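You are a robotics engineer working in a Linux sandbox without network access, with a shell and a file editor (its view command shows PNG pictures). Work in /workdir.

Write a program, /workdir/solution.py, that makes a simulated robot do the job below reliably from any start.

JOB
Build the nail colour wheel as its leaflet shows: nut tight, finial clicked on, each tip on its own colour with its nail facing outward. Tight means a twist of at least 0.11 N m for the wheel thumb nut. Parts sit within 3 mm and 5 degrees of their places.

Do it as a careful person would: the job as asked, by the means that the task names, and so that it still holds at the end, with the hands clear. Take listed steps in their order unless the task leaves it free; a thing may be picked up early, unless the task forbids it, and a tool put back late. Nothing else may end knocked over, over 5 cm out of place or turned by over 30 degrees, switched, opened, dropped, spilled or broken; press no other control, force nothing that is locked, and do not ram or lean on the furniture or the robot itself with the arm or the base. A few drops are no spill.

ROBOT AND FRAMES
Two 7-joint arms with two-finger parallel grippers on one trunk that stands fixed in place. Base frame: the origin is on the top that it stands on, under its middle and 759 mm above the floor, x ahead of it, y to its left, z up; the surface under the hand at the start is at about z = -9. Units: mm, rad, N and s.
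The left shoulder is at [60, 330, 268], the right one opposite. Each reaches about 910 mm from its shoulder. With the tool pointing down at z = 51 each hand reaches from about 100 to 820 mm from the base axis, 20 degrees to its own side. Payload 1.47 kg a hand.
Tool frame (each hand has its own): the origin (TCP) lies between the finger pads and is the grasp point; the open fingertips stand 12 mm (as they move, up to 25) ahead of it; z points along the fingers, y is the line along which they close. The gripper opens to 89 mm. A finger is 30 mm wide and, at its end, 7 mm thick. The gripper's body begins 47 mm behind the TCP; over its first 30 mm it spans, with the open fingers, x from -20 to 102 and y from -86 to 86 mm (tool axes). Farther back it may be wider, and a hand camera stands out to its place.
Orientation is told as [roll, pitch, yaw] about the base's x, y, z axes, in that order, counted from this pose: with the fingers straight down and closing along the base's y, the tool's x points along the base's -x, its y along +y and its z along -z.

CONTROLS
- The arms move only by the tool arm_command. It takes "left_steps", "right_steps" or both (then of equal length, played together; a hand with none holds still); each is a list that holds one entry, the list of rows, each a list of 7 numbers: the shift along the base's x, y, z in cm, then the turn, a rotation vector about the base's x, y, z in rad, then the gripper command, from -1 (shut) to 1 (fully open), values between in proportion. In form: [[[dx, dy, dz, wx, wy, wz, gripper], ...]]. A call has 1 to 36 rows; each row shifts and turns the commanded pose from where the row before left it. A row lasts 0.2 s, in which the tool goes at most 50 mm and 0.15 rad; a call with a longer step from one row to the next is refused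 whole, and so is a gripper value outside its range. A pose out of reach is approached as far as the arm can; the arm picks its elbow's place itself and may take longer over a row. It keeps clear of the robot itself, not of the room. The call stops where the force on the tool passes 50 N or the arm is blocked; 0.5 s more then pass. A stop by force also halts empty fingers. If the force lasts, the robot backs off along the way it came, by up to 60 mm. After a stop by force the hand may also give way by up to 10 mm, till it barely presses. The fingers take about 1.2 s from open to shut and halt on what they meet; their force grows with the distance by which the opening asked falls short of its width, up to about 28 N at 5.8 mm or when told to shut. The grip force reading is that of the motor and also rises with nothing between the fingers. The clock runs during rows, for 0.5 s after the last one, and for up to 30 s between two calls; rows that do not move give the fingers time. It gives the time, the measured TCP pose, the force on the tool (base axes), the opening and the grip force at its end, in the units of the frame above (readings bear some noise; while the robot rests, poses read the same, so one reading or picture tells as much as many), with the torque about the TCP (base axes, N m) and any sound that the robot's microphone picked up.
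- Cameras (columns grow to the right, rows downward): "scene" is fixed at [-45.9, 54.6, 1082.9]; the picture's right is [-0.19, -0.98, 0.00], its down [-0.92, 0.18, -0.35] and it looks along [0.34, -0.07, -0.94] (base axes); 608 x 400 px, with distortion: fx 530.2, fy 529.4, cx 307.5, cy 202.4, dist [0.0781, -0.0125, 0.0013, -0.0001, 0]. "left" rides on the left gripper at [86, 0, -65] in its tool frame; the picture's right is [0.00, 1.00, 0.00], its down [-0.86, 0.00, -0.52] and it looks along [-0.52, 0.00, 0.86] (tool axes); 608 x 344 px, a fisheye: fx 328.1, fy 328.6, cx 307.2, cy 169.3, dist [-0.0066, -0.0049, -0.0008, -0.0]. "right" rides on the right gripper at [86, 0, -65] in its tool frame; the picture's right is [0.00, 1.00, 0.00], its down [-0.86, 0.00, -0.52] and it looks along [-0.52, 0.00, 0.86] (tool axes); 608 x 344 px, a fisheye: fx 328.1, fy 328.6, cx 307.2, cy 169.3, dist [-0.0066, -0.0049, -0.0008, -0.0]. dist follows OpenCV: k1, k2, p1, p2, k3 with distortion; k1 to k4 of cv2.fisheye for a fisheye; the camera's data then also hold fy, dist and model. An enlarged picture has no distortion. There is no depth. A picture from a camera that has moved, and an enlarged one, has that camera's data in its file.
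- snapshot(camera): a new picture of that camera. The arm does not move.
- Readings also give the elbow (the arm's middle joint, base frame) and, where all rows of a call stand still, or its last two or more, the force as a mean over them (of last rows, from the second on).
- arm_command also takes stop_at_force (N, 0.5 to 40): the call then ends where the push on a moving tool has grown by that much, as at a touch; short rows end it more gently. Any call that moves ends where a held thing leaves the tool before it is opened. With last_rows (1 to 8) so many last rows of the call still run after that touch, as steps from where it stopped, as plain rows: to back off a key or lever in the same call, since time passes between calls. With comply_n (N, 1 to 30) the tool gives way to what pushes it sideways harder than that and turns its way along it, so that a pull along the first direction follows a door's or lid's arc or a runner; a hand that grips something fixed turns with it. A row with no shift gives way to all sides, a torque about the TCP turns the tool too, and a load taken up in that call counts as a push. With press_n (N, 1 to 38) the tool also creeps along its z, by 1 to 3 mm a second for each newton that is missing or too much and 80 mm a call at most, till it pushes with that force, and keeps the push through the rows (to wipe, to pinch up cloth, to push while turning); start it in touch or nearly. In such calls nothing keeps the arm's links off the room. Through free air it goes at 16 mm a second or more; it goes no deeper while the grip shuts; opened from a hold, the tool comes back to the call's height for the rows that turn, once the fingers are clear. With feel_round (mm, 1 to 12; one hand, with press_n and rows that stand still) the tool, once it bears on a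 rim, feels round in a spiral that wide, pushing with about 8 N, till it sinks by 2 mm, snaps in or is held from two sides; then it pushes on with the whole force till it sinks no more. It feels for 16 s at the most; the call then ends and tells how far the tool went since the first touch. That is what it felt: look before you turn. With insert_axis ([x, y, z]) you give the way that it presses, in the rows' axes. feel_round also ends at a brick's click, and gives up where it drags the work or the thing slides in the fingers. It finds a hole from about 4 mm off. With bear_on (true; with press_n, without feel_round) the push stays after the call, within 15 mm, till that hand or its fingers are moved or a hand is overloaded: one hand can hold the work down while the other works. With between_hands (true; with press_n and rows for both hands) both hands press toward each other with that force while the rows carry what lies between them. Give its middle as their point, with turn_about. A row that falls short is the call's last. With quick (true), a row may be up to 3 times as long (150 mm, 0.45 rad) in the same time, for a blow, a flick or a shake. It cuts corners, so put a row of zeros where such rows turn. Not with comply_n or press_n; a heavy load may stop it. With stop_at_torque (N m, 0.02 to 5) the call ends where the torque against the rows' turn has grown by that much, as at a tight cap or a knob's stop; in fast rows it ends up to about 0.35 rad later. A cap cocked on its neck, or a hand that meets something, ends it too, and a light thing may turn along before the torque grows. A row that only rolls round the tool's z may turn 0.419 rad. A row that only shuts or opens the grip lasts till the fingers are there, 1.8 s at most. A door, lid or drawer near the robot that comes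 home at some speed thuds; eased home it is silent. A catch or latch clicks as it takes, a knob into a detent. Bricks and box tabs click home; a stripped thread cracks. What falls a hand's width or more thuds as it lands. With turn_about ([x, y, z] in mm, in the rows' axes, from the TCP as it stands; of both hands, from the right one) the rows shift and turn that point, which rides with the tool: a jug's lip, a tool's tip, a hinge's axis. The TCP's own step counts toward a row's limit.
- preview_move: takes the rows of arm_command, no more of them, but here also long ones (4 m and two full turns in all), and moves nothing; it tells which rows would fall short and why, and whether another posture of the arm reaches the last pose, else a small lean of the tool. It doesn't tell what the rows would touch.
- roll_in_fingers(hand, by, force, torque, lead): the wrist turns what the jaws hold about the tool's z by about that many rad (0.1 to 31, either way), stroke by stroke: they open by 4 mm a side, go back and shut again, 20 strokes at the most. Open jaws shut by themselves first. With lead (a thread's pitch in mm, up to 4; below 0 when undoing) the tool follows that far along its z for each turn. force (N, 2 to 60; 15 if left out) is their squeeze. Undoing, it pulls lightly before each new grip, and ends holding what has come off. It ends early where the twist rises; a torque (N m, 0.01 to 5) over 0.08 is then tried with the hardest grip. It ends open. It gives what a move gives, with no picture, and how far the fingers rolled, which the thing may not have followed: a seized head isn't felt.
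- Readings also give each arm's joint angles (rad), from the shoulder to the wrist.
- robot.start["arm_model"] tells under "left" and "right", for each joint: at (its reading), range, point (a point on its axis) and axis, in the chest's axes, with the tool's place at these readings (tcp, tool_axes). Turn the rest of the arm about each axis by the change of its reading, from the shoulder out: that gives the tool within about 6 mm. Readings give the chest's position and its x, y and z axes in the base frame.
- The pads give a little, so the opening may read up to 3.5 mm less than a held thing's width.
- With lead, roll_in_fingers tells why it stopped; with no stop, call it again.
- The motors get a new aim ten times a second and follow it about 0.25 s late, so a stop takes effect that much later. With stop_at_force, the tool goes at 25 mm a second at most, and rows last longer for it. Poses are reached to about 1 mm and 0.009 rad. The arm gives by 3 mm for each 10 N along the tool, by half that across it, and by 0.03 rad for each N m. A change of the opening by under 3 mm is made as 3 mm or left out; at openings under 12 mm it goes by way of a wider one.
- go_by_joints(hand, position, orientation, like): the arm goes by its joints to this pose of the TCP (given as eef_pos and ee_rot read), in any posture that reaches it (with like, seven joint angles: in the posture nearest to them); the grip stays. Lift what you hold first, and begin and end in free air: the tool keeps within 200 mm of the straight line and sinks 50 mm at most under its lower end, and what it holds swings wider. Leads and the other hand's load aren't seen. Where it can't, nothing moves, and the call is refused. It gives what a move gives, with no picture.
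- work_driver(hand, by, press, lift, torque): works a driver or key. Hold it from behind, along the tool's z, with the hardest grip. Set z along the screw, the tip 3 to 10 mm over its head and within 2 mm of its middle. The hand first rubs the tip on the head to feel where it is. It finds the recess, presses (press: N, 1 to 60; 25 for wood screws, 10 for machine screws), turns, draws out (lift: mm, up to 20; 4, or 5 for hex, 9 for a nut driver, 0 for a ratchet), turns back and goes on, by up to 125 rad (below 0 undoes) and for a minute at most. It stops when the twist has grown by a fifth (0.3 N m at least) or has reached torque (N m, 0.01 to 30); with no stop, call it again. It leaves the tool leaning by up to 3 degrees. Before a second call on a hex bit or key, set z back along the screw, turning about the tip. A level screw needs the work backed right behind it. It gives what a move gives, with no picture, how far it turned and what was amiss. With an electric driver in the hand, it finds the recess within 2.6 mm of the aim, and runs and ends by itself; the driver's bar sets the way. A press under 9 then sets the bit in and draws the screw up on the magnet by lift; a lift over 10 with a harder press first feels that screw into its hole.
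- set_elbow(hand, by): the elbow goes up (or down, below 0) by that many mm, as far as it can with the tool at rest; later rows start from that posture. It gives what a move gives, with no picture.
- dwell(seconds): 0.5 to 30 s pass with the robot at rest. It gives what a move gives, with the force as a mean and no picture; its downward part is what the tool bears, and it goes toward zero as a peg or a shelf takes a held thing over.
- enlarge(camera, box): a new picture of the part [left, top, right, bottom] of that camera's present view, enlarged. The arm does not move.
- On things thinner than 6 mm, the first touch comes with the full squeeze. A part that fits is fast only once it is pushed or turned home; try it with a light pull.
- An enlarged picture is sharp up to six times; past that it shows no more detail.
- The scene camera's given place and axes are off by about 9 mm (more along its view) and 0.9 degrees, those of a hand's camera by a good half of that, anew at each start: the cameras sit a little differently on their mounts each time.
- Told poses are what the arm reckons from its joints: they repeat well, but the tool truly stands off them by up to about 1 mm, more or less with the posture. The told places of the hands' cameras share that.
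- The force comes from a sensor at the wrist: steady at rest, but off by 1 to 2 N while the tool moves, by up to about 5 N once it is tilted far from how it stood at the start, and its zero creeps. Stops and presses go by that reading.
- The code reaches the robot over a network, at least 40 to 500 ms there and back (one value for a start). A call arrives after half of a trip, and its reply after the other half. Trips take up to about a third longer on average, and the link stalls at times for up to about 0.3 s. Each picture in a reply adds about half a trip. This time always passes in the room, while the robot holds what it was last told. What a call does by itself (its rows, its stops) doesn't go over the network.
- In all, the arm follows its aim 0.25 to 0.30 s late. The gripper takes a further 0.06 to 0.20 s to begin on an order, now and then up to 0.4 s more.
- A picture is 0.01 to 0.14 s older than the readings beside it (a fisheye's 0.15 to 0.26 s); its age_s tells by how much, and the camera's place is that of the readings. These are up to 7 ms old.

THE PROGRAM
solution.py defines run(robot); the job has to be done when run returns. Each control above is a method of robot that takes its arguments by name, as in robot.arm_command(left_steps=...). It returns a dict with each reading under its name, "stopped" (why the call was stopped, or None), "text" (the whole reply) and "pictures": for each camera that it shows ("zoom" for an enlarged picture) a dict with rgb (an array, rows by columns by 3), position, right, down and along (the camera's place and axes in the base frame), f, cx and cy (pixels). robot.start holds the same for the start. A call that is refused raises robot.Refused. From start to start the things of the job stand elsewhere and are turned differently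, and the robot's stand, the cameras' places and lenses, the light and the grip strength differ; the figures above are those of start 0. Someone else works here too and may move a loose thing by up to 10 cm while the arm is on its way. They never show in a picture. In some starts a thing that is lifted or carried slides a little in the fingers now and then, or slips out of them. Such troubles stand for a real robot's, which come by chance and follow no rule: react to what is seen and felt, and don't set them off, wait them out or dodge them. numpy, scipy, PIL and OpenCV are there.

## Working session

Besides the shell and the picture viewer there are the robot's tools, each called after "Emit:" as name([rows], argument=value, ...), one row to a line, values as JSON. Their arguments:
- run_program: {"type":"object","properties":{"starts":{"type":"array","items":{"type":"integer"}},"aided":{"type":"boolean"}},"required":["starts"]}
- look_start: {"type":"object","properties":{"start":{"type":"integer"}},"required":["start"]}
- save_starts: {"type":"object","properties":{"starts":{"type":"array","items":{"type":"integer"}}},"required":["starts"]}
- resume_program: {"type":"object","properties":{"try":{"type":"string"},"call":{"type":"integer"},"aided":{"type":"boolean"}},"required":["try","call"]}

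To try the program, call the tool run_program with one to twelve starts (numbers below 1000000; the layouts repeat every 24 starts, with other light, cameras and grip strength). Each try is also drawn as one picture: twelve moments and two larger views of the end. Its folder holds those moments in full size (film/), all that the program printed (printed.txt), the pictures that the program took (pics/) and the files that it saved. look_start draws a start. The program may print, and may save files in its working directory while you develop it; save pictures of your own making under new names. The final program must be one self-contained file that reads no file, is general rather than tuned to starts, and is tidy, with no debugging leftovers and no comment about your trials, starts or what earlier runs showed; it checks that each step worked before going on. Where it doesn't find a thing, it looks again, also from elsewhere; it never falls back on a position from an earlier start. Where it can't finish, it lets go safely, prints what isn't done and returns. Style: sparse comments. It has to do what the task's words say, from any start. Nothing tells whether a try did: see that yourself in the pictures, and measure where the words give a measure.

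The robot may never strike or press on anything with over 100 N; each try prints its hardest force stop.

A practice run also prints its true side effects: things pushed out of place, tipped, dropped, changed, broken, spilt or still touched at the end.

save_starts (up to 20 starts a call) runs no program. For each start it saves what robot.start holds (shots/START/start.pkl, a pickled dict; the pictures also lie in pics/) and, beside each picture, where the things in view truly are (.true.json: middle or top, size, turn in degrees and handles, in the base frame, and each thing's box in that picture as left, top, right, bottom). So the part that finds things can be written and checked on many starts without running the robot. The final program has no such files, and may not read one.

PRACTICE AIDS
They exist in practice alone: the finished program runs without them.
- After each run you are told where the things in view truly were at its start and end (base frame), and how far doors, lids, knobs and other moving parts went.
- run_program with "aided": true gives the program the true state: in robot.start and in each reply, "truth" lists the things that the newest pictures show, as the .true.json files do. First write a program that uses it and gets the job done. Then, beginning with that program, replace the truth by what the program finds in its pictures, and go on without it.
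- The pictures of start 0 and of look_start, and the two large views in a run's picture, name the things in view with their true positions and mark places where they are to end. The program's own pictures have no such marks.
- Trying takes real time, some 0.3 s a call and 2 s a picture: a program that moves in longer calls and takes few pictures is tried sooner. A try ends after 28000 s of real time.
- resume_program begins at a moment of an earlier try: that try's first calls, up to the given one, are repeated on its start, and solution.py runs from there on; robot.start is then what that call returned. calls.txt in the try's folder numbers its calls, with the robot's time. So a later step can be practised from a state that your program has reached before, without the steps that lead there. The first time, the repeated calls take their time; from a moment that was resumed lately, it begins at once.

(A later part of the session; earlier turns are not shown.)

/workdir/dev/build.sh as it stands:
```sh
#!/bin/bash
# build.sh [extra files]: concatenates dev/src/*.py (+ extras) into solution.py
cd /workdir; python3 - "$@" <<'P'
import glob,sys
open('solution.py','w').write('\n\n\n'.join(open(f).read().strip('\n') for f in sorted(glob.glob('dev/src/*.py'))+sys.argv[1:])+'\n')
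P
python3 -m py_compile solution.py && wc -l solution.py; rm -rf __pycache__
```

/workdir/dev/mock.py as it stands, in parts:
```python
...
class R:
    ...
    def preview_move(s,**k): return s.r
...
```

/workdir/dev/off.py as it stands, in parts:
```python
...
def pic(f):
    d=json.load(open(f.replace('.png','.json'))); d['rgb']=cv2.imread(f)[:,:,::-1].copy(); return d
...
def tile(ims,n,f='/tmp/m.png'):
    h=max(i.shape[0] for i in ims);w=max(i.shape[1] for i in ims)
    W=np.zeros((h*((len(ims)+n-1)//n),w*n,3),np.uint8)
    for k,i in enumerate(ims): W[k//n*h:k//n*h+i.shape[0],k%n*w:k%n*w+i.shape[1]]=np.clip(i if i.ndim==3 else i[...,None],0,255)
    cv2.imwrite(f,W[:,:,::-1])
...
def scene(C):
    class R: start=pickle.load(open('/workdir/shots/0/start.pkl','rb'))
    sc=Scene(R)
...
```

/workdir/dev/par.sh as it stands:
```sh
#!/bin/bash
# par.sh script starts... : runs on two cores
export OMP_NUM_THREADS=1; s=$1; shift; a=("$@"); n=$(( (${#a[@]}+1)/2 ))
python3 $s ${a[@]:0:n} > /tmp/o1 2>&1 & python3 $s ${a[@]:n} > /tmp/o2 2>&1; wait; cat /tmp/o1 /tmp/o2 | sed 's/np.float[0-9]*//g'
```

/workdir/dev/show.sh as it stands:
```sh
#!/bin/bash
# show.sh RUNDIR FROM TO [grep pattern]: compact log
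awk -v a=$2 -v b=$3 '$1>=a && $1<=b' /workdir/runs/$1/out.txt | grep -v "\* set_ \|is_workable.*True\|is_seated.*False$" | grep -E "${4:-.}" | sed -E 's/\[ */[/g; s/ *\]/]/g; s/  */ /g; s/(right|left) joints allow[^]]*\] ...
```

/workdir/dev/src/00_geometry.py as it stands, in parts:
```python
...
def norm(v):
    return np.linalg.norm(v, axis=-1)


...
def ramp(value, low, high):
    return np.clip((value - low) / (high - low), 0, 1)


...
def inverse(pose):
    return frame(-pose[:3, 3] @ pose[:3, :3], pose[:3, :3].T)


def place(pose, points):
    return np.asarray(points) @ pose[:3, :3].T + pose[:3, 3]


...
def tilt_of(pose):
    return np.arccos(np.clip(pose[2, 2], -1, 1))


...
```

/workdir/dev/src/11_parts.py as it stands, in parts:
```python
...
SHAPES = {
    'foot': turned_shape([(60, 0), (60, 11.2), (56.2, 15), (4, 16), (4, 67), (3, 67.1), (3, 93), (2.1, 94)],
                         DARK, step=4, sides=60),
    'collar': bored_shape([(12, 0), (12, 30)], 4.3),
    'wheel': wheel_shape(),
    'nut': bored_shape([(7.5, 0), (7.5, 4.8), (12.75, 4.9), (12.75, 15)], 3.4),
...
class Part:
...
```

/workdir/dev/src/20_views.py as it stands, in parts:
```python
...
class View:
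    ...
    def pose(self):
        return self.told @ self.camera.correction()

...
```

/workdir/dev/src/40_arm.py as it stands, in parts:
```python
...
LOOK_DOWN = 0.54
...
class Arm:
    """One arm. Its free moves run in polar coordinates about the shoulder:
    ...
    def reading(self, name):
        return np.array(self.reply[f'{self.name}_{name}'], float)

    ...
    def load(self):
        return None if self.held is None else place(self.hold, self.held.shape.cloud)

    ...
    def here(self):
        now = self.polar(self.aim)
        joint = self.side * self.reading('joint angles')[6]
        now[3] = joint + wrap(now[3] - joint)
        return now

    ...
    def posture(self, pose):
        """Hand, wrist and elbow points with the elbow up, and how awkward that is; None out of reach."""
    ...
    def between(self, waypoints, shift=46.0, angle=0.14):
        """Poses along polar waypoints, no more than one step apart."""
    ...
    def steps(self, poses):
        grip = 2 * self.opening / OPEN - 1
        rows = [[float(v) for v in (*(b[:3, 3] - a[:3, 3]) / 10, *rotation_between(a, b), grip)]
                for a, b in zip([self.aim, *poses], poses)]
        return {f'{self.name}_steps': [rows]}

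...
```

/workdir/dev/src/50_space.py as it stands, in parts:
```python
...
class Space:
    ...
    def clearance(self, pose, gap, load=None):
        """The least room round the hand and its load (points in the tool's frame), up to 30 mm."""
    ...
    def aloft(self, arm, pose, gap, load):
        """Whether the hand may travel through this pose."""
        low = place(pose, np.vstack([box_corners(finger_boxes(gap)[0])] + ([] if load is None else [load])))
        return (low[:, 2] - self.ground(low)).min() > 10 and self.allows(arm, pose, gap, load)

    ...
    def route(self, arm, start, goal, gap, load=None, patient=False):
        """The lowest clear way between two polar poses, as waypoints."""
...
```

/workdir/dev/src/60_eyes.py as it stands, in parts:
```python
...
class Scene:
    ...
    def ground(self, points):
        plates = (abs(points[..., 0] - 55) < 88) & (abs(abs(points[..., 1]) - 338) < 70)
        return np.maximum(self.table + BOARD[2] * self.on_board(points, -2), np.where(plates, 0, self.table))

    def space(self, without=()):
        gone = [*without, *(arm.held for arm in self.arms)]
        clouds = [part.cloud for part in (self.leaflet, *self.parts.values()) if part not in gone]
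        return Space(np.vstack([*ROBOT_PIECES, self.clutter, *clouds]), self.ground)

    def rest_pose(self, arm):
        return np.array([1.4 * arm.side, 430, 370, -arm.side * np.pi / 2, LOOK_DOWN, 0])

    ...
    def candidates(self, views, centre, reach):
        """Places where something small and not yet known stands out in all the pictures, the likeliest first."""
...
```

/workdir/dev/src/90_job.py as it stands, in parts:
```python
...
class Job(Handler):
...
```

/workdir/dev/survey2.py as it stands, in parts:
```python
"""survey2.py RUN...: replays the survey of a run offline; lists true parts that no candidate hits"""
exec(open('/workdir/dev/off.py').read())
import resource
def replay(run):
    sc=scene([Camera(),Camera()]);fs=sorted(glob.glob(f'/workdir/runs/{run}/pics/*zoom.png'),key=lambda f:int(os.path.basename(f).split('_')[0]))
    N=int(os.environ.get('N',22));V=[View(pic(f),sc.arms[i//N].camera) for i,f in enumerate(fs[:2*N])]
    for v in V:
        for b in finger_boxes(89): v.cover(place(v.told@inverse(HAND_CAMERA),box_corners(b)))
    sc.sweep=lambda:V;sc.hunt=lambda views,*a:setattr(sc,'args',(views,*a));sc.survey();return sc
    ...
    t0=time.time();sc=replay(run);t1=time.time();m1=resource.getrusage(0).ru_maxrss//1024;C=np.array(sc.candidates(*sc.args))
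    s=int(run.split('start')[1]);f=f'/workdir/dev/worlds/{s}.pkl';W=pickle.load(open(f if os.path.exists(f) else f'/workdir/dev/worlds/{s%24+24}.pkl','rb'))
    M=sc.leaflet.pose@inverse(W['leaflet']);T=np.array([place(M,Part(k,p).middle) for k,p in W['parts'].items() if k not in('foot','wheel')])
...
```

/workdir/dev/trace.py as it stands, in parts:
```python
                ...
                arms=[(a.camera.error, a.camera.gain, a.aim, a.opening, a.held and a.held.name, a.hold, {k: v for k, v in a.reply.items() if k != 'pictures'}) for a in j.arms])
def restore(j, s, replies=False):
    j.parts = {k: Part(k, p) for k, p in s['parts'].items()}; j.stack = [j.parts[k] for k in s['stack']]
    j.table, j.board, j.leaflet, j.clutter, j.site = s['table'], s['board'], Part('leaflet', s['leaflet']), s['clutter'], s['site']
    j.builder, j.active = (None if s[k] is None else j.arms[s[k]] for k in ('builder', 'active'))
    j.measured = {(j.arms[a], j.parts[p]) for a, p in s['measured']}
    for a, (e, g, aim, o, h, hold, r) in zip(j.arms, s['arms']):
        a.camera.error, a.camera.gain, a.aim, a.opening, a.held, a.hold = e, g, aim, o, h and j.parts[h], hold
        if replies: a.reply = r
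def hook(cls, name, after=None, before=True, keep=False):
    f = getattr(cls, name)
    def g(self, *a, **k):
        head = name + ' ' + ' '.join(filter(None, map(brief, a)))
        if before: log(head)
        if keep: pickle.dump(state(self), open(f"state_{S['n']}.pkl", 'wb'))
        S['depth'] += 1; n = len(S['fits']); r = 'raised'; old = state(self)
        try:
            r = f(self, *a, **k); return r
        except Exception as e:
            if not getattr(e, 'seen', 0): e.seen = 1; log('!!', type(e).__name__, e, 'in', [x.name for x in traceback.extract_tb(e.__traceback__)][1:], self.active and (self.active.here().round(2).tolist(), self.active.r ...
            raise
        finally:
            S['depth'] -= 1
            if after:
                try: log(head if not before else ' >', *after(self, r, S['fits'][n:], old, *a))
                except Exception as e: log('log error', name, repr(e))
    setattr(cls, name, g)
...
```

```bash
cd /workdir && W=200 dev/show.sh 022_start55 180 760 | head -150
```

```text
 188 322 examine r [328 -193 7] -> nut[329 -193.5 9.7]t0 0.57 err[-0 -1.5 -0.3] T0
 197 336 examine r [417 -127 3] -> finial[416.5 -127.5 5.3]t77 0.51 err[-1.5 -1.5 -0.7] T77
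 207 354 examine r [377 -375 -4] -> 0.14 
 216 367 examine r [686 -561 17] -> purple[686.3 -561 16.9]t0 0.5 err[-2.7 -0 -2.1] yaw0.5 T0
 216 367 seek 
 216 367 add foot
 216 367 stand_foot 
 226 385 examine r [332 -361 45] foot 3 -> foot[331 -361 45.4]t7 0.5 err[-2 -0 -2.6] T7
 226 385 choose_site r [390.8 -312.1 0] table -7.98 clutter 210
 226 385 shift_part blue[487.5 -360.3 24.8]t0
 235 400 examine r [487 -360 25] tip 3 -> blue[487.9 -359.9 25.3]t0 0.61 err[-2.1 -0.9 -1.7] yaw0.5 T0
 236 400 log error is_workable TypeError('<lambda>() takes 7 positional arguments but 9 were given')
 243 418 pick r blue[487.9 -359.9 25.3]t0 0.59 [0.4 -1.2 -0] polar [-0.07, 428.81, 33.39, 1.13, 0.0, -0.0] bite 10.0 gap 17.6 q [-0 0.2 -0 2.4 0 0.5 -1.1]
 246 425 set_down [560 -470.7 0] [-0.27, 519.3, 62.88, -1.3, -0.0, -0.0]
 247 425 * stop_=5 [0.4 -0 5.6] F [0.8 -0.5 -0.1] 
 248 427 * stop_=3.5 [0.6 -0 0.7] F [0.6 -0.2 0.2] TOUCH
 260 446 examine r [561 -471 25] tip 3 -> blue[559.8 -469.7 24.5]t0 0.53 err[-1.2 1.3 -2.5] yaw1.0 T0
 260 446 shift_part green[401.5 -241.8 24.5]t0
 269 461 examine r [401 -242 25] tip 3 -> green[400.7 -241.7 24.3]t0 0.52 err[-2.3 -1.7 -2.7] yaw0.4 T0
 270 461 log error is_workable TypeError('<lambda>() takes 7 positional arguments but 9 were given')
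 277 481 pick r green[400.7 -241.7 24.3]t0 0.59 [0.1 -0.3 -0] polar [0.25, 351.88, 32.65, 0.43, 0.0, -0.0] bite 10.0 gap 17.6 q [0.2 0 0 2.7 0 0.4 -0.4]
 280 487 set_down [536.2 -281.2 0] [0.1, 478.75, 63.56, -1.15, 0.0, 0.0]
 281 487 * stop_=5 [0.3 0.2 5.4] F [0.7 -0.5 -0.7] 
 282 490 * stop_=3.5 [0.4 0.3 -0.5] F [0.3 -0.5 0] TOUCH
 294 509 examine r [537 -281 24] tip 3 -> green[535.7 -282.6 26.2]t0 0.59 err[-2.3 -0.6 -0.8] yaw0.2 T0
 302 525 pick r foot[331 -361 45.4]t7 0.51 [-1.4 -0.3 -0] polar [-0.12, 275.24, 75.18, 0.57, -0.16, -0.06] bite 13.76 gap 8.0 q [-0 -0.3 -0.1 2.8 -0.1 0.8 -0.5]
 302 525 haul_foot r
 304 530 set_down [390.8 -312.1 0] [0.06, 336.04, 82.44, 0.38, -0.26, -0.0]
 305 530 * stop_=5 [0.1 0.1 4.6] F [0.7 -0.4 -13.3] 
 306 532 * stop_=3.5 [0 -0.3 1.1] F [0.5 -0.6 -13.4] TOUCH
 309 539 add foot
 309 539 stand_foot 
 320 554 examine r [391 -312 49] foot 3 -> foot[390.6 -311.7 46.2]t0 0.51 err[-2.4 -0.7 -2.8] T0
 320 554 choose_site r [390.5 -311.7 -0.8] table -7.98 clutter 210
 320 554 add collar
 320 554 shift_part collar[271 -243.6 15.2]t0
 320 554 measure_stack r 7
 342 583 fit_stack 7 True 0.65 [1.7 0.4 3] [-0 0.1 -0.8] tilt 0.1 [0.2 -0 -3.9 0.4 -0.5 0.4]
 352 600 examine r [271 -244 15] collar 3 -> collar[270.1 -243 18]t0 0.78 err[-0.9 -0 1] T0
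 353 600 log error is_workable TypeError('<lambda>() takes 7 positional arguments but 9 were given')
 360 618 pick r collar[270.1 -243 18]t0 0.72 [0.7 0.4 0] polar [0.39, 233.68, 44.18, -0.1, -0.35, 0.0] bite 11.7 gap 23.5 q [-0.4 -0.2 0.8 2.8 0.2 0.9 -0.1]
 364 624 check_hold r 0.66 0.66 d [0.3 -0 -0.1] [0 0.1 -0] gap 23.5 err[-0.5 -0.3 0.7] T0
 365 624 fit_stack 1 True 0.57 [-0.1 0 -0] [0 0 1.7] tilt 0.1
 366 624 aim_at_seat r post 0.45 [-0 -0.1 -0]
 367 624 * stop_=5 [-0.2 0.3 81.1] F [0.3 0 -1] 
 369 629 * stop_=6 [-0.1 -0.1 9.8] F [-0.1 -0.1 -1.2] 
 370 637 * stop_=6 [-0.1 -0 0.6] F [0 0.1 -0.4] TOUCH
 372 643 mount r q [-0.5 0.1 0.6 2.4 -0.1 1.1 0]
 384 659 examine r [392 -311 34] collar 3 -> collar[392.8 -310.7 33.9]t0 0.67 err[-0.2 0.3 0.9] T0
 384 659 is_seated collar[392.8 -310.7 33.9]t0 True [0.6 0.5 0.7] 0.1
 384 659 add wheel
 384 659 shift_part pink[473.2 -395.3 25.8]t0
 393 674 examine r [473 -395 26] tip 3 -> pink[474.3 -396 27.5]t0 0.64 err[-0.7 -0 0.5] yaw-0.1 T0
 394 674 log error is_workable TypeError('<lambda>() takes 7 positional arguments but 9 were given')
 401 693 pick r pink[474.3 -396 27.5]t0 0.61 [0.1 0.1 -0] polar [-0.16, 419.72, 35.53, 0.14, 0.0, 0.0] bite 10.0 gap 18.1 q [-0.1 0.2 -0.1 2.4 0 0.5 -0.2]
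 404 699 set_down [495.1 -424 0] [-0.21, 445.07, 62.84, -1.36, 0.0, 0.0]
 405 699 * stop_=5 [-0.3 -0.2 5.8] F [0 -0.2 -0.8] 
 406 701 * stop_=3.5 [0.3 -0.4 2.3] F [0.1 -0.2 -0.5] TOUCH
 418 720 examine r [495 -424 27] tip 3 -> pink[495.4 -424.6 27.4]t0 0.65 err[-0.6 -0.6 0.4] yaw0.1 T0
 418 720 add wheel
 418 720 shift_part wheel[137 -106.8 10.7]t0
 428 738 examine r [137 -107 11] wheel 3 -> wheel[136.9 -106.6 14.3]t0 0.77 err[-0.1 -0.6 1.3] T0
 429 738 log error is_workable TypeError('<lambda>() takes 7 positional arguments but 9 were given')
 436 752 pick r wheel[136.9 -106.6 14.3]t0 0.74 [0.3 0.1 -0] polar [1.23, 242.18, 37.94, -0.31, -0.35, -0.0] bite 10.12 gap 31.9 q [0.6 -0.1 0.6 2.8 0.2 0.8 0.1]
 443 762 check_hold r 0.62 0.62 d [0.2 -0.4 0.3] [-0 -0 0.1] gap 31.9 err[-1 0.1 0.5] T0
 443 762 aim_at_seat r
 444 762 * stop_=5 [0.7 0.1 50.4] F [0.5 -0.3 -1.6] 
 446 766 * stop_=6 [-0.2 -0.5 0.8] F [0 -0.3 0] TOUCH
 448 776 mount r q [0.1 -0.1 0.1 2.5 -0.3 1 -0.7]
 458 789 examine r [392 -312 60] wheel 3 -> wheel[392.2 -311.2 60.4]t0 0.79 err[-0.8 -0.2 11.4] T0
 458 789 is_seated wheel[392.2 -311.2 60.4]t0 True [-0.1 0 1.1] 0.12
 458 789 add nut
 458 789 shift_part nut[329 -193.5 9.7]t0
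 458 789 measure_stack r 7
 479 817 fit_stack 7 True 0.79 [-0.3 -0.3 -0.2] [-0 0 -0.1] tilt 0.09 [0.5 0.1 0.2 -0.6 -1 1.3]
 489 831 examine r [329 -194 10] nut 3 -> nut[328.5 -192.6 10.6]t0 0.73 err[-0.5 -0.6 0.6] T0
 490 831 log error is_workable TypeError('<lambda>() takes 7 positional arguments but 9 were given')
 497 851 pick r nut[328.5 -192.6 10.6]t0 0.71 [0.5 0 -0] polar [0.48, 303.06, 30.58, 1.07, -0.17, 0.0] bite 11.43 gap 25.6 q [1.2 -0.1 -0.6 2.8 -0.4 0.5 -0.7]
 501 859 check_hold r 0.64 0.64 d [-0.3 0.1 0.3] [0 -0.3 -0] gap 25.6 err[-1.2 -0.2 0.9] T0
 502 859 fit_stack 1 True 0.76 [-0.3 -0 -0] [-0 0 -0] tilt 0.09
 503 859 aim_at_seat r post 0.52 [-0.1 0.6 0]
 504 859 * stop_=5 [-0.2 -0.2 27.7] F [0.5 0.1 -0.8] 
 506 864 * stop_=6 [0.7 -0.5 6.8] F [1.2 -2 3.9] 
 508 872 mount r q [0.6 -0.3 -0.7 2.6 -0 0.9 1.1]
 520 888 examine r [392 -312 85] nut 3 -> nut[392.2 -311.1 85.1]t0 0.66 err[-0.8 -0.1 1.1] T0
 520 888 is_seated nut[392.2 -311.1 85.1]t0 True [0.1 0.7 6.4] 0.09
 520 888 tighten r
 525 897 * roll [392.2 -311.5 105.6] F [1.1 0.1 -0.7] fingers rolled: 19.199 | strokes: 7
 526 962 * roll [392.4 -311.4 104.4] F [1.3 -0.1 -1] fingers rolled: 15.708 | strokes: 6
 527 1025 * roll [392.3 -311.5 104.1] F [1 -0.1 -0.8] fingers rolled: 2.339 | strokes: 3 | stopped: the twist at the wrist rose to the torque asked for
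 539 1066 examine r [392 -311 85] nut 3 -> nut[392.1 -311.2 79.2]t0 0.62 err[-0.9 -0.2 1.2] T0
 539 1066 add finial
 539 1066 shift_part finial[416.5 -127.5 5.3]t77
 548 1079 examine r [417 -128 5] finial 3 -> finial[417.5 -126.9 6.7]t77 0.66 err[-0.5 -0.9 0.7] T77
 549 1079 log error is_workable TypeError('<lambda>() takes 7 positional arguments but 9 were given')
 557 1100 pick r finial[417.5 -126.9 6.7]t77 0.64 [0.1 0.2 -0] polar [0.49, 407.02, 24.16, -2.35, 0.0, 0.22] bite 9.0 gap 31.9 q [0.5 0.3 -0.1 2.3 0.3 0.7 2.1]
 560 1109 set_down [330 -147.2 8.7] [0.59, 337.63, 58.61, 0.46, 0.0, 0.19]
 561 1109 * stop_=5 [-0 -0.1 4.3] F [1.1 0.1 -1.3] 
 562 1111 * stop_=3.5 [0.4 0.3 3.4] F [1.3 0.4 -1.1] TOUCH
 575 1130 examine r [344 -155 15] finial 3 -> finial[344.1 -155.6 14.5]t79 0.68 err[0.1 -0.6 0.5] T78
 575 1130 add finial
 575 1130 shift_part finial[344.1 -155.6 14.5]t79
 584 1141 examine r [344 -156 15] finial 3 -> finial[344 -155.6 14.7]t79 0.68 err[-0 -0.6 0.7] T78
 585 1141 log error is_workable TypeError('<lambda>() takes 7 positional arguments but 9 were given')
 592 1158 pick r finial[344 -155.6 14.7]t79 0.5 [-0.3 0.2 -0] polar [0.53, 340.06, 32.83, -1.12, -0.32, 0.14] bite 7.5 gap 25.6 q [0.3 0.2 0.2 2.5 0.2 0.8 0.8]
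 596 1169 set_down [179 -24.3 0] [1.12, 309.34, 55.8, 0.97, 1.05, 0.0]
 597 1169 * stop_=5 [-0 -0.3 5.5] F [1.8 0.4 -1.5] 
 598 1171 * stop_=3.5 [0.1 -0.3 2.6] F [1.7 0.6 -1] TOUCH
 611 1191 examine r [179 -24 20] finial 3 -> finial[178.6 -24 18.8]t0 0.52 err[-0.4 -0 0.8] T0
 611 1191 add finial
 611 1191 shift_part finial[178.6 -24 18.8]t0
 620 1203 examine r [179 -24 19] finial 3 -> finial[178.8 -24.2 18.8]t0 0.53 err[-0.2 -0.2 0.8] T0
 621 1203 log error is_workable TypeError('<lambda>() takes 7 positional arguments but 9 were given')
 625 1212 !! Trouble the finial has moved in ['pick'] ([1.2, 328.03, 100.15, -0.12, 0.0, 0.0], array([0.9, -0.3, 0.3, 2.7, 0.1, 0.7, 0]))
 625 1212 pick r finial[178.8 -24.2 18.8]t0 0.02 [0.3 0.7 -0] polar [1.2, 328.03, 100.15, -0.12, 0.0, 0.0] bite 9.5 gap 34.9 q [0.9 -0.3 0.3 2.7 0.1 0.7 0]
 625 1212 recover 
 626 1214 add finial
 626 1214 shift_part finial[178.8 -24.2 18.8]t0
 636 1227 examine r [179 -24 19] finial 3 -> 0.07 
 651 1250 examine r [179 -24 19] finial 5 -> 0.09 
 651 1250 !! Trouble the finial is no longer in its place in ['shift_part', 'locate'] ([1.15, 235.19, 127.69, 1.61, -0.0, 0.0], array([1.3, -0.8, -0.1, 3 , -0.1, 0.9, -1.5]))
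 651 1250 recover 
 652 1253 seek 
 664 1268 hunt 
 673 1284 examine r [121 -42 20] -> finial[121.7 -42.6 18.9]t180 0.68 err[-0.3 -0.6 0.9] T180
 673 1284 add finial
 673 1284 shift_part finial[121.7 -42.6 18.9]t180
 683 1299 examine r [122 -43 19] finial 3 -> finial[121.6 -42.5 19.3]t180 0.68 err[-0.4 -0.5 1.3] T180
 684 1299 log error is_workable TypeError('<lambda>() takes 7 positional arguments but 9 were given')
 690 1314 * stop_=4 [132.1 -55.5 27.6] F [1.6 0.6 -1.1] TOUCH
 692 1320 pick r finial[121.6 -42.5 19.3]t180 0.67 [0.5 -0.7 -0] polar [1.31, 283.52, 28.61, 0.9, 1.05, -0.01] bite 6.41 gap 25.6 q [1.5 0.2 -0.8 2.9 1.6 1.2 -3]
 695 1326 set_down [205.9 -48 10.6] [1.14, 327.48, 84.69, 0.96, -0.72, 0.0]
 696 1326 * stop_=5 [-0 -0.7 5] F [0.6 0.3 -0.8] 
 697 1329 * stop_=3.5 [-0 -0.1 2.5] F [0.7 0.5 -0.7] TOUCH
 711 1352 examine r [214 -62 17] finial 3 -> finial[214.9 -62.3 14.5]t78 0.66 err[-0.1 -0.3 0.5] T77
 711 1352 add finial
 711 1352 shift_part finial[214.9 -62.3 14.5]t78
 720 1366 examine r [215 -62 14] finial 3 -> finial[215.2 -62.3 14.7]t77 0.68 err[0.2 -0.3 0.7] T77
 721 1366 log error is_workable TypeError('<lambda>() takes 7 positional arguments but 9 were given')
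 727 1377 * stop_=4 [224.2 -76.2 30.9] F [1.5 0.5 -0.1] TOUCH
 729 1382 pick r finial[215.2 -62.3 14.7]t77 0.67 [-0.2 -0.2 -0] polar [1.0, 302.19, 31.69, 1.1, 0.69, -0.0] bite 7.79 gap 26.0 q [0.8 -0 -0.1 2.8 1.3 0.7 -2.6]
 732 1388 set_down [179 -24.3 0] [1.19, 350.31, 64.02, -0.14, -0.66, -0.0]
 733 1388 * stop_=5 [-0.3 -0.4 4.8] F [1.2 0.4 -0.9] 
 734 1390 * stop_=3.5 [0.1 -0.4 2.9] F [1.6 0.4 -0.1] TOUCH
 747 1410 examine r [179 -25 20] finial 3 -> finial[177.1 -24.4 18.8]t0 0.53 err[0.1 -0.4 0.8] T0
 747 1410 add finial
 747 1410 shift_part finial[177.1 -24.4 18.8]t0
 756 1423 examine r [177 -24 19] finial 3 -> finial[177.2 -24.5 18.8]t0 0.53 err[0.2 -0.5 0.8] T0
 757 1423 log error is_workable TypeError('<lambda>() takes 7 positional arguments but 9 were given')
```

```bash
cd /workdir && ls runs/022_start55 | grep -v state | head; sed -n 618,627p runs/022_start55/calls.txt | cut -c1-400; grep -h '!!' runs/019*/out.txt runs/018*/out.txt runs/020*/out.txt | cut -c1-150; ls runs/022_start55/pics | awk -F_ '$1>=612 && $1<=630' | head -20
```

```text
calls.txt
film
film.png
fits.pkl
out.txt
pics
printed.txt
solution.py
618 1200.3 s preview_move
619 1203.0 s arm_command
620 1203.3 s enlarge
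621 1205.0 s preview_move
622 1207.2 s arm_command
623 1207.5 s preview_move
624 1212.1 s arm_command
625 1212.4 s enlarge
626 1213.8 s arm_command
627 1214.6 s preview_move
 708   1128    !! Trouble the tip has moved in ['pick'] ([-1.11, 188.33, 88.16, 0.21, -0.39, -0.0], array([ 3. ,  1. , -1.9,  2.8,  0.8,  1.5, -0.6]))
 748   1186   !! Trouble the tip was no longer in its place in ['shift_part', 'locate'] ([1.46, 476.45, 116.76, -1.59, 0.0, 0.0], array([ 2.4,  0.3, -
 303    399    !! Trouble the collar did not go on in ['mount'] ([0.29, 323.41, 112.9, -0.39, 0.03, -0.0], array([ 2.2,  1. , -1.9,  2.7,  1. ,  1.1, 
 708   1287    !! Trouble the fingers met something on their way to the tip in ['pick'] ([-0.35, 546.77, 31.56, 0.96, 0.0, -0.0], array([ 1.8, -1.1, -
 726   1316    !! Trouble the fingers met something on their way to the tip in ['pick'] ([-0.35, 546.67, 31.37, 0.91, 0.0, -0.0], array([ 1.8, -1.1, -
 741   1340    !! Trouble the arm fell short of its pose in ['pick', 'travel', 'follow'] ([-0.35, 543.95, 86.7, 0.97, -0.0, 0.01], array([ 1.7, -1. , 
  72     76  !! error OpenCV(4.12.0) /io/opencv/modules/imgproc/src/imgwarp.cpp:1713: error: (-215:Assertion failed) dst.cols < SHRT_MAX && dst.rows <
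  72     80  !! error OpenCV(4.12.0) /io/opencv/modules/imgproc/src/imgwarp.cpp:1713: error: (-215:Assertion failed) dst.cols < SHRT_MAX && dst.rows <
619_zoom.json
619_zoom.png
622_zoom.json
622_zoom.png
626_zoom.json
626_zoom.png
629_zoom.json
629_zoom.pnggrep: runs/020*/out.txt: No such file or directory
```

```bash
cd /workdir && grep -n enlarge runs/022_start55/calls.txt | awk '{print NR, $0}' | grep -E ':(614|617|620|625|630|633|636) '; ls runs/022_start55/pics/*zoom.png | xargs -n1 basename | sort -n > /tmp/l.txt; cat > /tmp/a.py <<'E'
exec(open('/workdir/dev/off.py').read())
L=open('/tmp/l.txt').read().split();C=[int(l.split()[0]) for l in open('/workdir/runs/022_start55/calls.txt') if 'enlarge' in l]
ims=[]
for c in (614,617,620,625,630,633):
    f='/workdir/runs/022_start55/pics/'+L[C.index(c)];p=pic(f);print(c,f[-14:],p['position'],p['along']);ims.append(cv2.resize(p['rgb'],(380,380)))
tile(ims,3)
E
python3 /tmp/a.py
```

```text
178 614:614 1195.9 s enlarge
179 617:617 1199.9 s enlarge
180 620:620 1203.3 s enlarge
181 625:625 1212.4 s enlarge
182 630:630 1219.1 s enlarge
183 633:633 1224.0 s enlarge
184 636:636 1227.0 s enlarge
614 s/666_zoom.png [260.2, 62.3, 192.7] [0.0803, -0.5128, -0.8547]
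617 s/670_zoom.png [169.1, -120.4, 206.1] [0.0086, -0.0009, -1.0]
620 s/673_zoom.png [93.4, 58.4, 192.8] [0.5103, 0.0733, -0.8569]
625 s/678_zoom.png [220.8, 51.0, 166.2] [-0.2427, -0.454, -0.8573]
630 s/683_zoom.png [292.0, 10.2, 192.6] [-0.1872, -0.4859, -0.8537]
633 s/686_zoom.png [103.8, 6.5, 213.0] [0.4801, -0.1948, -0.8553]
```

View /tmp/m.png

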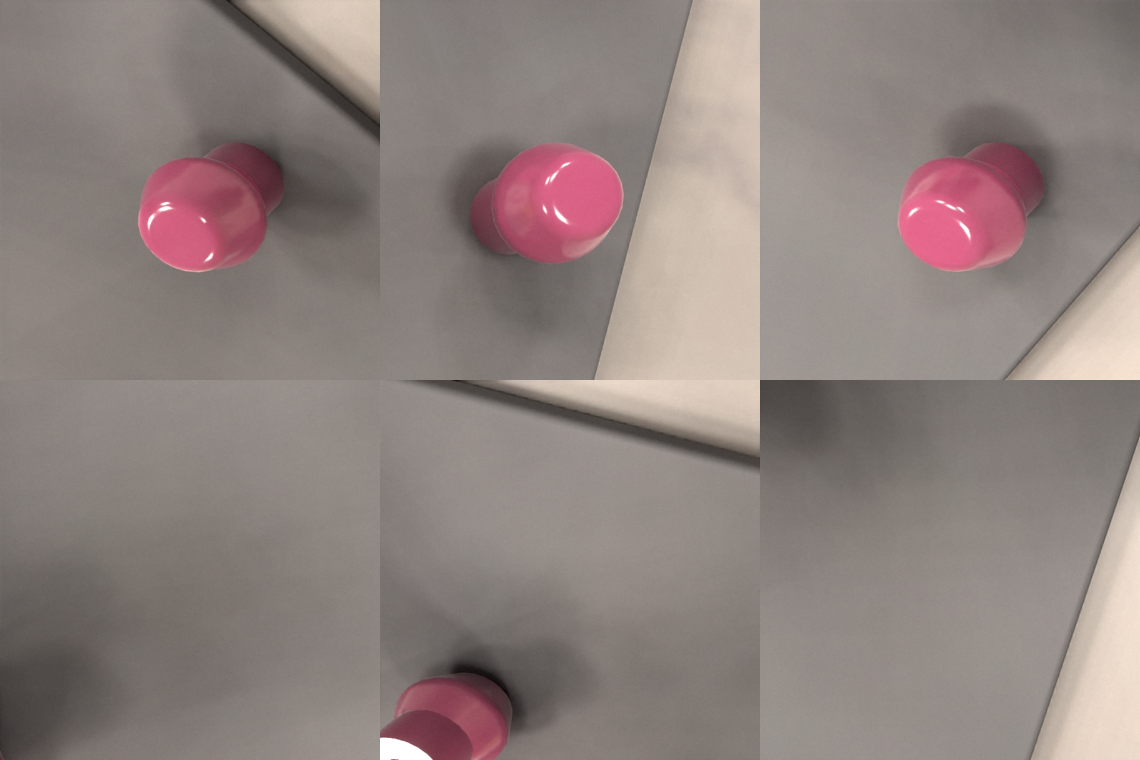

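```bash
cd /workdir && cat > dev/feat.py <<'E'
"""feat.py RUN...: caches candidate features of a replayed survey in dev/feat/"""
_n=__name__;__name__='x';exec(open('/workdir/dev/survey2.py').read())
os.makedirs('/workdir/dev/feat',exist_ok=True)
_ps=paint_share;_rf=rough_fit
def paint_share(*a):
    global PS;PS=_ps(*a);return 1.0
def rough_fit(kind,views,point):
    f=_rf(kind,views,point);c=place(f.pose,SHAPES[kind].cloud)
    F.append(dict(kind=kind,score=f.score,ps=PS,dz=(c[:,2]-sc.ground(c)).min(),n=len(views),p=place(f.pose,SHAPES[kind].middle),seed=point,tilt=tilt_of(f.pose)));return f
for run in sys.argv[1:]:
    os.environ['N']='14' if run[:3] in('015','016') else '22'
    F=[];sc=replay(run);sc.candidates(*sc.args)
    s=int(run.split('start')[1]);f=f'/workdir/dev/worlds/{s}.pkl';W=pickle.load(open(f if os.path.exists(f) else f'/workdir/dev/worlds/{s%24+24}.pkl','rb'))
    M=sc.leaflet.pose@inverse(W['leaflet']);T={k:place(M,Part(k,p).middle) for k,p in W['parts'].items() if k not in('foot','wheel')}
    pickle.dump((F,T),open(f'/workdir/dev/feat/{run}.pkl','wb'));print(run,len(F),flush=True)
E
time dev/par.sh dev/feat.py 022_start{48,71,49,58,54,62,55,64,65,56,101} 019_start33
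```

```text
022_start48 66
022_start71 66
022_start49 64
022_start58 62
022_start54 57
022_start62 68
022_start55 64
022_start64 65
022_start65 62
022_start56 66
022_start101 66
019_start33 62
real	4m27.304s
user	8m38.480s
sys	0m6.620s
```

```bash
cd /workdir && cat > dev/rank.py <<'E'
exec(open('/workdir/dev/off.py').read())
def ranks(F,T,f):
    L=sorted(F,key=lambda c:-f(c));L=[c for c in L if f(c)>.02];L=[c for k,c in enumerate(L) if all(norm(c['p']-o['p'])>16 for o in L[:k])]
    D=norm((np.array(list(T.values()))[:,None]-np.array([c['p'] for c in L]))[...,:2]);ok=D.min(1)<12
    r=sorted(D.argmin(1)[ok].tolist());return r[-1]+1-ok.sum(),[k for k,o in zip(T,ok) if not o],round(f(L[r[-1]]),2),sum(f(c)>.08 for c in L)-ok.sum()
n=lambda c:min(1,.7*c['n'])
fs=dict(old=lambda c:c['score']*ramp(c['ps'],0,.8)*n(c),
 a=lambda c:c['score']*ramp(c['ps'],0,.4)*n(c),
 b=lambda c:c['score']*ramp(c['ps'],0,.4)*n(c)*(1-.6*ramp(abs(c['dz']),4,12)),
 c=lambda c:c['score']*ramp(c['ps'],0,.25)*n(c)*(1-.6*ramp(abs(c['dz']),4,12)),
 d=lambda c:c['score']*ramp(c['ps'],0,.3)*n(c)*(1-.6*ramp(abs(c['dz']),4,12))*(1.5 if c['kind']=='nut' else 1),
 )
for p in sorted(glob.glob('/workdir/dev/feat/*.pkl')):
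    F,T=pickle.load(open(p,'rb'));print(p[18:-4],*[f'{k}:{ranks(F,T,f)}'.replace('np.int64','').replace('np.float64','').replace('(','').replace(')','').replace(' ','') for k,f in fs.items()])
E
python3 dev/rank.py
```

```text
019_start33 old:1,[],0.22,5 a:1,[],0.32,9 b:4,[],0.13,7 c:6,[],0.13,9 d:5,[],0.13,8
022_start101 old:1,[],0.16,5 a:0,[],0.31,14 b:0,[],0.31,10 c:0,[],0.35,13 d:0,[],0.35,12
022_start48 old:6,[],0.1,11 a:1,[],0.21,15 b:1,[],0.21,11 c:0,[],0.32,12 d:0,[],0.28,12
022_start49 old:2,['red'],0.16,7 a:1,['red'],0.23,15 b:1,['red'],0.21,6 c:1,['red'],0.25,10 d:1,['red'],0.26,9
022_start54 old:1,[],0.26,10 a:1,[],0.27,14 b:0,[],0.27,10 c:0,[],0.27,13 d:0,[],0.36,13
022_start55 old:1,[],0.27,15 a:0,[],0.36,20 b:0,[],0.36,10 c:0,[],0.36,14 d:0,[],0.36,11
022_start56 old:0,[],0.3,11 a:0,[],0.36,15 b:0,[],0.36,10 c:0,[],0.36,13 d:0,[],0.36,13
022_start58 old:7,[],0.11,10 a:4,[],0.22,17 b:3,[],0.22,9 c:1,[],0.35,14 d:1,[],0.29,13
022_start62 old:3,[],0.09,4 a:2,[],0.17,11 b:0,[],0.17,4 c:0,[],0.28,8 d:0,[],0.23,8
022_start64 old:0,[],0.25,9 a:0,[],0.32,15 b:0,[],0.32,11 c:0,[],0.32,15 d:0,[],0.32,15
022_start65 old:0,[],0.23,4 a:1,[],0.23,8 b:0,[],0.18,5 c:0,[],0.18,6 d:0,[],0.18,5
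022_start71 old:5,[],0.13,11 a:0,[],0.27,15 b:1,[],0.23,9 c:1,[],0.23,10 d:1,[],0.23,10
```

```bash
cd /workdir && for r in 48 71; do tail -12 runs/022_start$r/out.txt | cut -c1-330 | sed -E 's/  +/ /g'; done
```

```text
 240 497 * set_ [-247.4 -93.1 361.3] F [-0.4 1.1 0.5] left hand out of reach, approached as far as the arm can: row 1
 241 499 hunt 
 247 515 * set_ [ 66.9 -122.9 174.7] F [-0.2 0.8 0.3] left hand out of reach, approached as far as the arm can: row 1
 272 545 examine l [ 161. -211. -1.] -> 0.11 
 282 562 examine l [ 54. -126. 5.] -> 0.14 
 291 577 hunt 
 302 600 examine l [ 150. -386. 9.] -> 0.23 
 314 616 * set_ [ 200.3 -198.4 109.1] F [-0.4 1.2 0.3] left hand out of reach, approached as far as the arm can: row 1
 315 617 examine l [ 135. -265. -0.] -> 0.14 
 316 617 !! NoWay no clear way for the arm in ['seek', 'look', 'use', 'travel'] ([-1.31, 546.61, 108.66, 0.38, -0.0, -0.0], array([-1.3, -0.5, 2.5, 1.9, 0.3, 0.9, 0.2]))
 316 617 recover 
 318 621 real 1266.92
 297 475 * set_ [ 188.4 -186.7 100.3] F [0.4 0. 0.5] left hand out of reach, approached as far as the arm can: row 1
 298 477 examine l [ 142. -269. -10.] -> 0.19 
 318 493 examine l [ 92. -267. 26.] -> 0.2 
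 321 497 * set_ [129.9 -30.7 279.5] F [0.6 0.2 0.5] left hand out of reach, approached as far as the arm can: row 1
 333 509 hunt 
 345 527 * set_ [ 251.2 -179.2 286.1] F [0.2 0. 0.5] left hand out of reach, approached as far as the arm can: row 1
 346 529 examine l [ 130. -320. 21.] -> 0.12 
 366 545 * set_ [ 106.9 -130.7 169. ] F [ 0.3 -0.5 0.5] left hand out of reach, approached as far as the arm can: row 1
 367 547 examine l [ 22. -255. 12.] -> 0.16 
 368 547 !! NoWay no clear way for the arm in ['seek', 'look', 'use', 'travel'] ([-1.47, 463.12, 168.86, -1.73, 0.54, -0.0], array([ 0.4, 0.3, 1. , 2. , 0.3, 1.1, -2. ]))
 368 547 recover 
 370 550 real 1288.49
```

```bash
cd /workdir && tail -4 runs/022_start48/calls.txt runs/022_start71/calls.txt; cat > /tmp/a.py <<'E'
exec(open('/workdir/dev/off.py').read())
src=open('/workdir/dev/trace.py').read();exec(src[src.index('def restore'):src.index('def hook')])
class R: start=pickle.load(open('/workdir/shots/0/start.pkl','rb'));Refused=KeyError
for r in (48,71):
    j=Job(R);restore(j,pickle.load(open(f'/workdir/runs/022_start{r}/state_end.pkl','rb')),True);a=j.active
    print(a.here(),a.reading('elbow'),a.posture(a.aim),j.space().clearance(a.aim,89),j.space().aloft(a,a.aim,89,None))
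    w=j.space().route(a,a.here(),j.rest_pose(a),89,None,True);print(np.array(w))
E
python3 /tmp/a.py
```

```text
[ -1.31 546.62 108.72   0.38  -0.    -0.  ] [ 40.1 157.9 509.8] Posture(links=array([[ 200.63, -198.53,  278.72],
       [ 200.69, -198.66,  355.72],
       [ 181.13, -125.22,  355.86],
       [ 101.16,  175.32,  519.01]]), strain=np.float64(0.0)) 19.195029741306016 True
[[ -1.31 546.62 108.72   0.38  -0.    -0.  ]
 [ -1.31 546.62 370.     0.38  -0.    -0.  ]
 [  1.4  430.   370.    -1.57   0.54   0.  ]
 [  1.4  430.   370.    -1.57   0.54   0.  ]]
[ -1.47 463.11 168.87  -1.73   0.54  -0.  ] [154.  249.1 538.9] Posture(links=array([[ 194.12, -135.43,  314.76],
       [ 233.59, -137.56,  380.85],
       [ 195.06,  -76.99,  405.81],
       [  93.63,  228.67,  545.9 ]]), strain=np.float64(0.2022536746531373)) 30.0 True
[[ -1.47 463.11 168.87  -1.73   0.54  -0.  ]
 [ -1.47 463.11 370.    -1.73   0.54  -0.  ]
 [  1.4  430.   370.    -1.57   0.54   0.  ]
 [  1.4  430.   370.    -1.57   0.54   0.  ]]tail: option used in invalid context -- 4
```

```bash
cd /workdir && for r in 48 71; do tail -n 32 runs/022_start$r/calls.txt | awk '{printf "%s:%s ", $1, substr($4,1,4)}'; echo; done
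```

```text
287:arm_ 288:enla 289:prev 290:arm_ 291:enla 292:prev 293:arm_ 294:enla 295:prev 296:prev 297:arm_ 298:enla 299:prev 300:prev 301:arm_ 302:enla 303:prev 304:prev 305:arm_ 306:enla 307:prev 308:arm_ 309:enla 310:prev 311:prev 312:prev 313:arm_ 314:set_ 315:enla 316:prev 317:arm_ 318:prev 
339:enla 340:prev 341:arm_ 342:enla 343:prev 344:arm_ 345:set_ 346:enla 347:prev 348:prev 349:prev 350:prev 351:prev 352:arm_ 353:enla 354:prev 355:prev 356:prev 357:prev 358:prev 359:arm_ 360:enla 361:prev 362:prev 363:prev 364:prev 365:arm_ 366:set_ 367:enla 368:prev 369:arm_ 370:prev 
```

```bash
cd /workdir && python3 - <<'E'
import pickle
s=pickle.load(open('shots/0/start.pkl','rb'))
print([(j['range']) for j in s['arm_model']['left']['joints']] if 'joints' in s['arm_model']['left'] else s['arm_model']['left'])
E
cat > /tmp/t1.py <<'E'
def run(robot):
    robot.start['pictures']={'left':None}
    a=Arm(robot,'left');h=a.here();rest=np.array([1.4,430,370,-np.pi/2,LOOK_DOWN,0])
    def pv(w):
        poses=a.between(w,150,.5)
        t=robot.preview_move(**a.steps(poses))['text'];print(len(poses),[l for l in t.split('\n') if l and not l.startswith(('left_','right_','chest','time','left joints','right joints'))])
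    up=h.copy();up[2]=370
    pv([h,up]);pv([h,up,rest]);pv([h,rest])
    m=up.copy();m[0]=0
    pv([h,up,m,rest])
E
dev/build.sh /tmp/t1.py
```

```text
{'at': [0.31189, 0.37751, 0.35657, 1.39923, -0.13125, 1.38823, -2.47208], 'range': [[-3.05433, 3.05433], [-2.02458, 2.05949], [-3.05433, 3.05433], [-0.05236, 3.15905], [-3.05433, 3.05433], [-1.65806, 3.10669], [-3.05433, 3.05433]], 'point': [[60.0, 330.0, 0.0], [60.0, 330.0, 0.0], [162.8, 296.8, 272.4], [200.7, 265.4, 254.3], [482.1, 55.7, 267.6], [482.1, 55.7, 267.6], [541.7, 8.6, 170.6]], 'axis': [[0.0, 0.0, -1.0], [0.3069, 0.9517, 0.0], [-0.3509, 0.1132, -0.9296], [0.5964, 0.7923, -0.1287], [-0.7712, 0.6101, 0.1817], [0.6204, 0.7843, 0.0], [0.0001, 0.0, 1.0]], 'slides': [False, False, False, False, False, False, False], 'tcp': [541.7, 8.6, 20.8], 'tool_axes': [[-1.0, -0.0002, 0.0001], [-0.0002, 1.0, 0.0], [-0.0001, 0.0, -1.0]]}
1998 solution.py
```

Emit:
resume_program(try="022_start48", call=314)

```text
start 48: the program ran to its end; ended at 619 s after 4 calls; force stops 0; side effects: none; picture: runs/023_start48/film.png
truly, at the start (base frame, mm): wheel foot middle [414.0, -269.0, 49.0], turned -52.0 degrees; wheel collar middle [302.0, -351.0, 6.0], turned -37.0 degrees; shade wheel middle [191.0, -100.0, 13.0], turned 133.0 degrees; shade tip middle [722.0, -409.0, 27.0], turned 3.0 degrees; shade tip middle [736.0, -595.0, 19.0], turned 41.0 degrees; shade tip middle [386.0, -440.0, 3.0], turned -44.0 degrees; shade tip middle [697.0, -444.0, 27.0], turned 93.0 degrees; shade tip middle [625.0, -453.0, 27.0], turned 79.0 degrees; shade tip middle [798.0, -386.0, 3.0], turned 149.0 degrees; shade tip middle [503.0, -608.0, 19.0], turned -33.0 degrees; shade tip middle [728.0, -474.0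, 27.0], turned -40.0 degrees; shade tip middle [560.0, -576.0, 19.0], turned 153.0 degrees; shade tip middle [481.0, -406.0, 27.0], turned 133.0 degrees; wheel thumb nut middle [271.0, -205.0, 10.0], turned -79.0 degrees; wheel finial middle [331.0, -128.0, 14.0], turned 148.0 degrees; colour wheel leaflet middle [546.0, -73.0, 127.0], turned -42.0 degrees
truly, at the end (base frame, mm): wheel foot middle [414.0, -269.0, 49.0], turned -52.0 degrees; wheel collar middle [302.0, -351.0, 6.0], turned -37.0 degrees; shade wheel middle [191.0, -100.0, 13.0], turned 133.0 degrees; shade tip middle [722.0, -409.0, 27.0], turned 3.0 degrees; shade tip middle [736.0, -595.0, 19.0], turned 41.0 degrees; shade tip middle [386.0, -440.0, 3.0], turned -44.0 degrees; shade tip middle [697.0, -444.0, 27.0], turned 93.0 degrees; shade tip middle [625.0, -453.0, 27.0], turned 79.0 degrees; shade tip middle [798.0, -386.0, 3.0], turned 149.0 degrees; shade tip middle [503.0, -608.0, 19.0], turned -33.0 degrees; shade tip middle [728.0, -474.0, 27.0], turned -40.0 degrees; shade tip middle [560.0, -576.0, 19.0], turned 153.0 degrees; shade tip middle [481.0, -406.0, 27.0], turned 133.0 degrees; wheel thumb nut middle [271.0, -205.0, 10.0], turned -79.0 degrees; wheel finial middle [331.0, -128.0, 14.0], turned 148.0 degrees; wheel board middle [418.0, -278.0, -2.0], turned -38.0 degrees
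2 ['left hand would fall short: row 1, 2 (row 1: the arm would meet the other arm; short by 84.0 mm and 0.0 rad; another posture of the arm reaches the last pose)']
12 ['left hand would fall short: row 1, 2, 3 (row 1: the arm would meet the other arm; short by 84.0 mm and 0.0 rad; another posture of the arm reaches the last pose)']
11 ['every row is in reach']
13 ['left hand would fall short: row 1, 2, 3 (row 1: the arm would meet the other arm; short by 84.0 mm and 0.0 rad; another posture of the arm reaches the last pose)']
```

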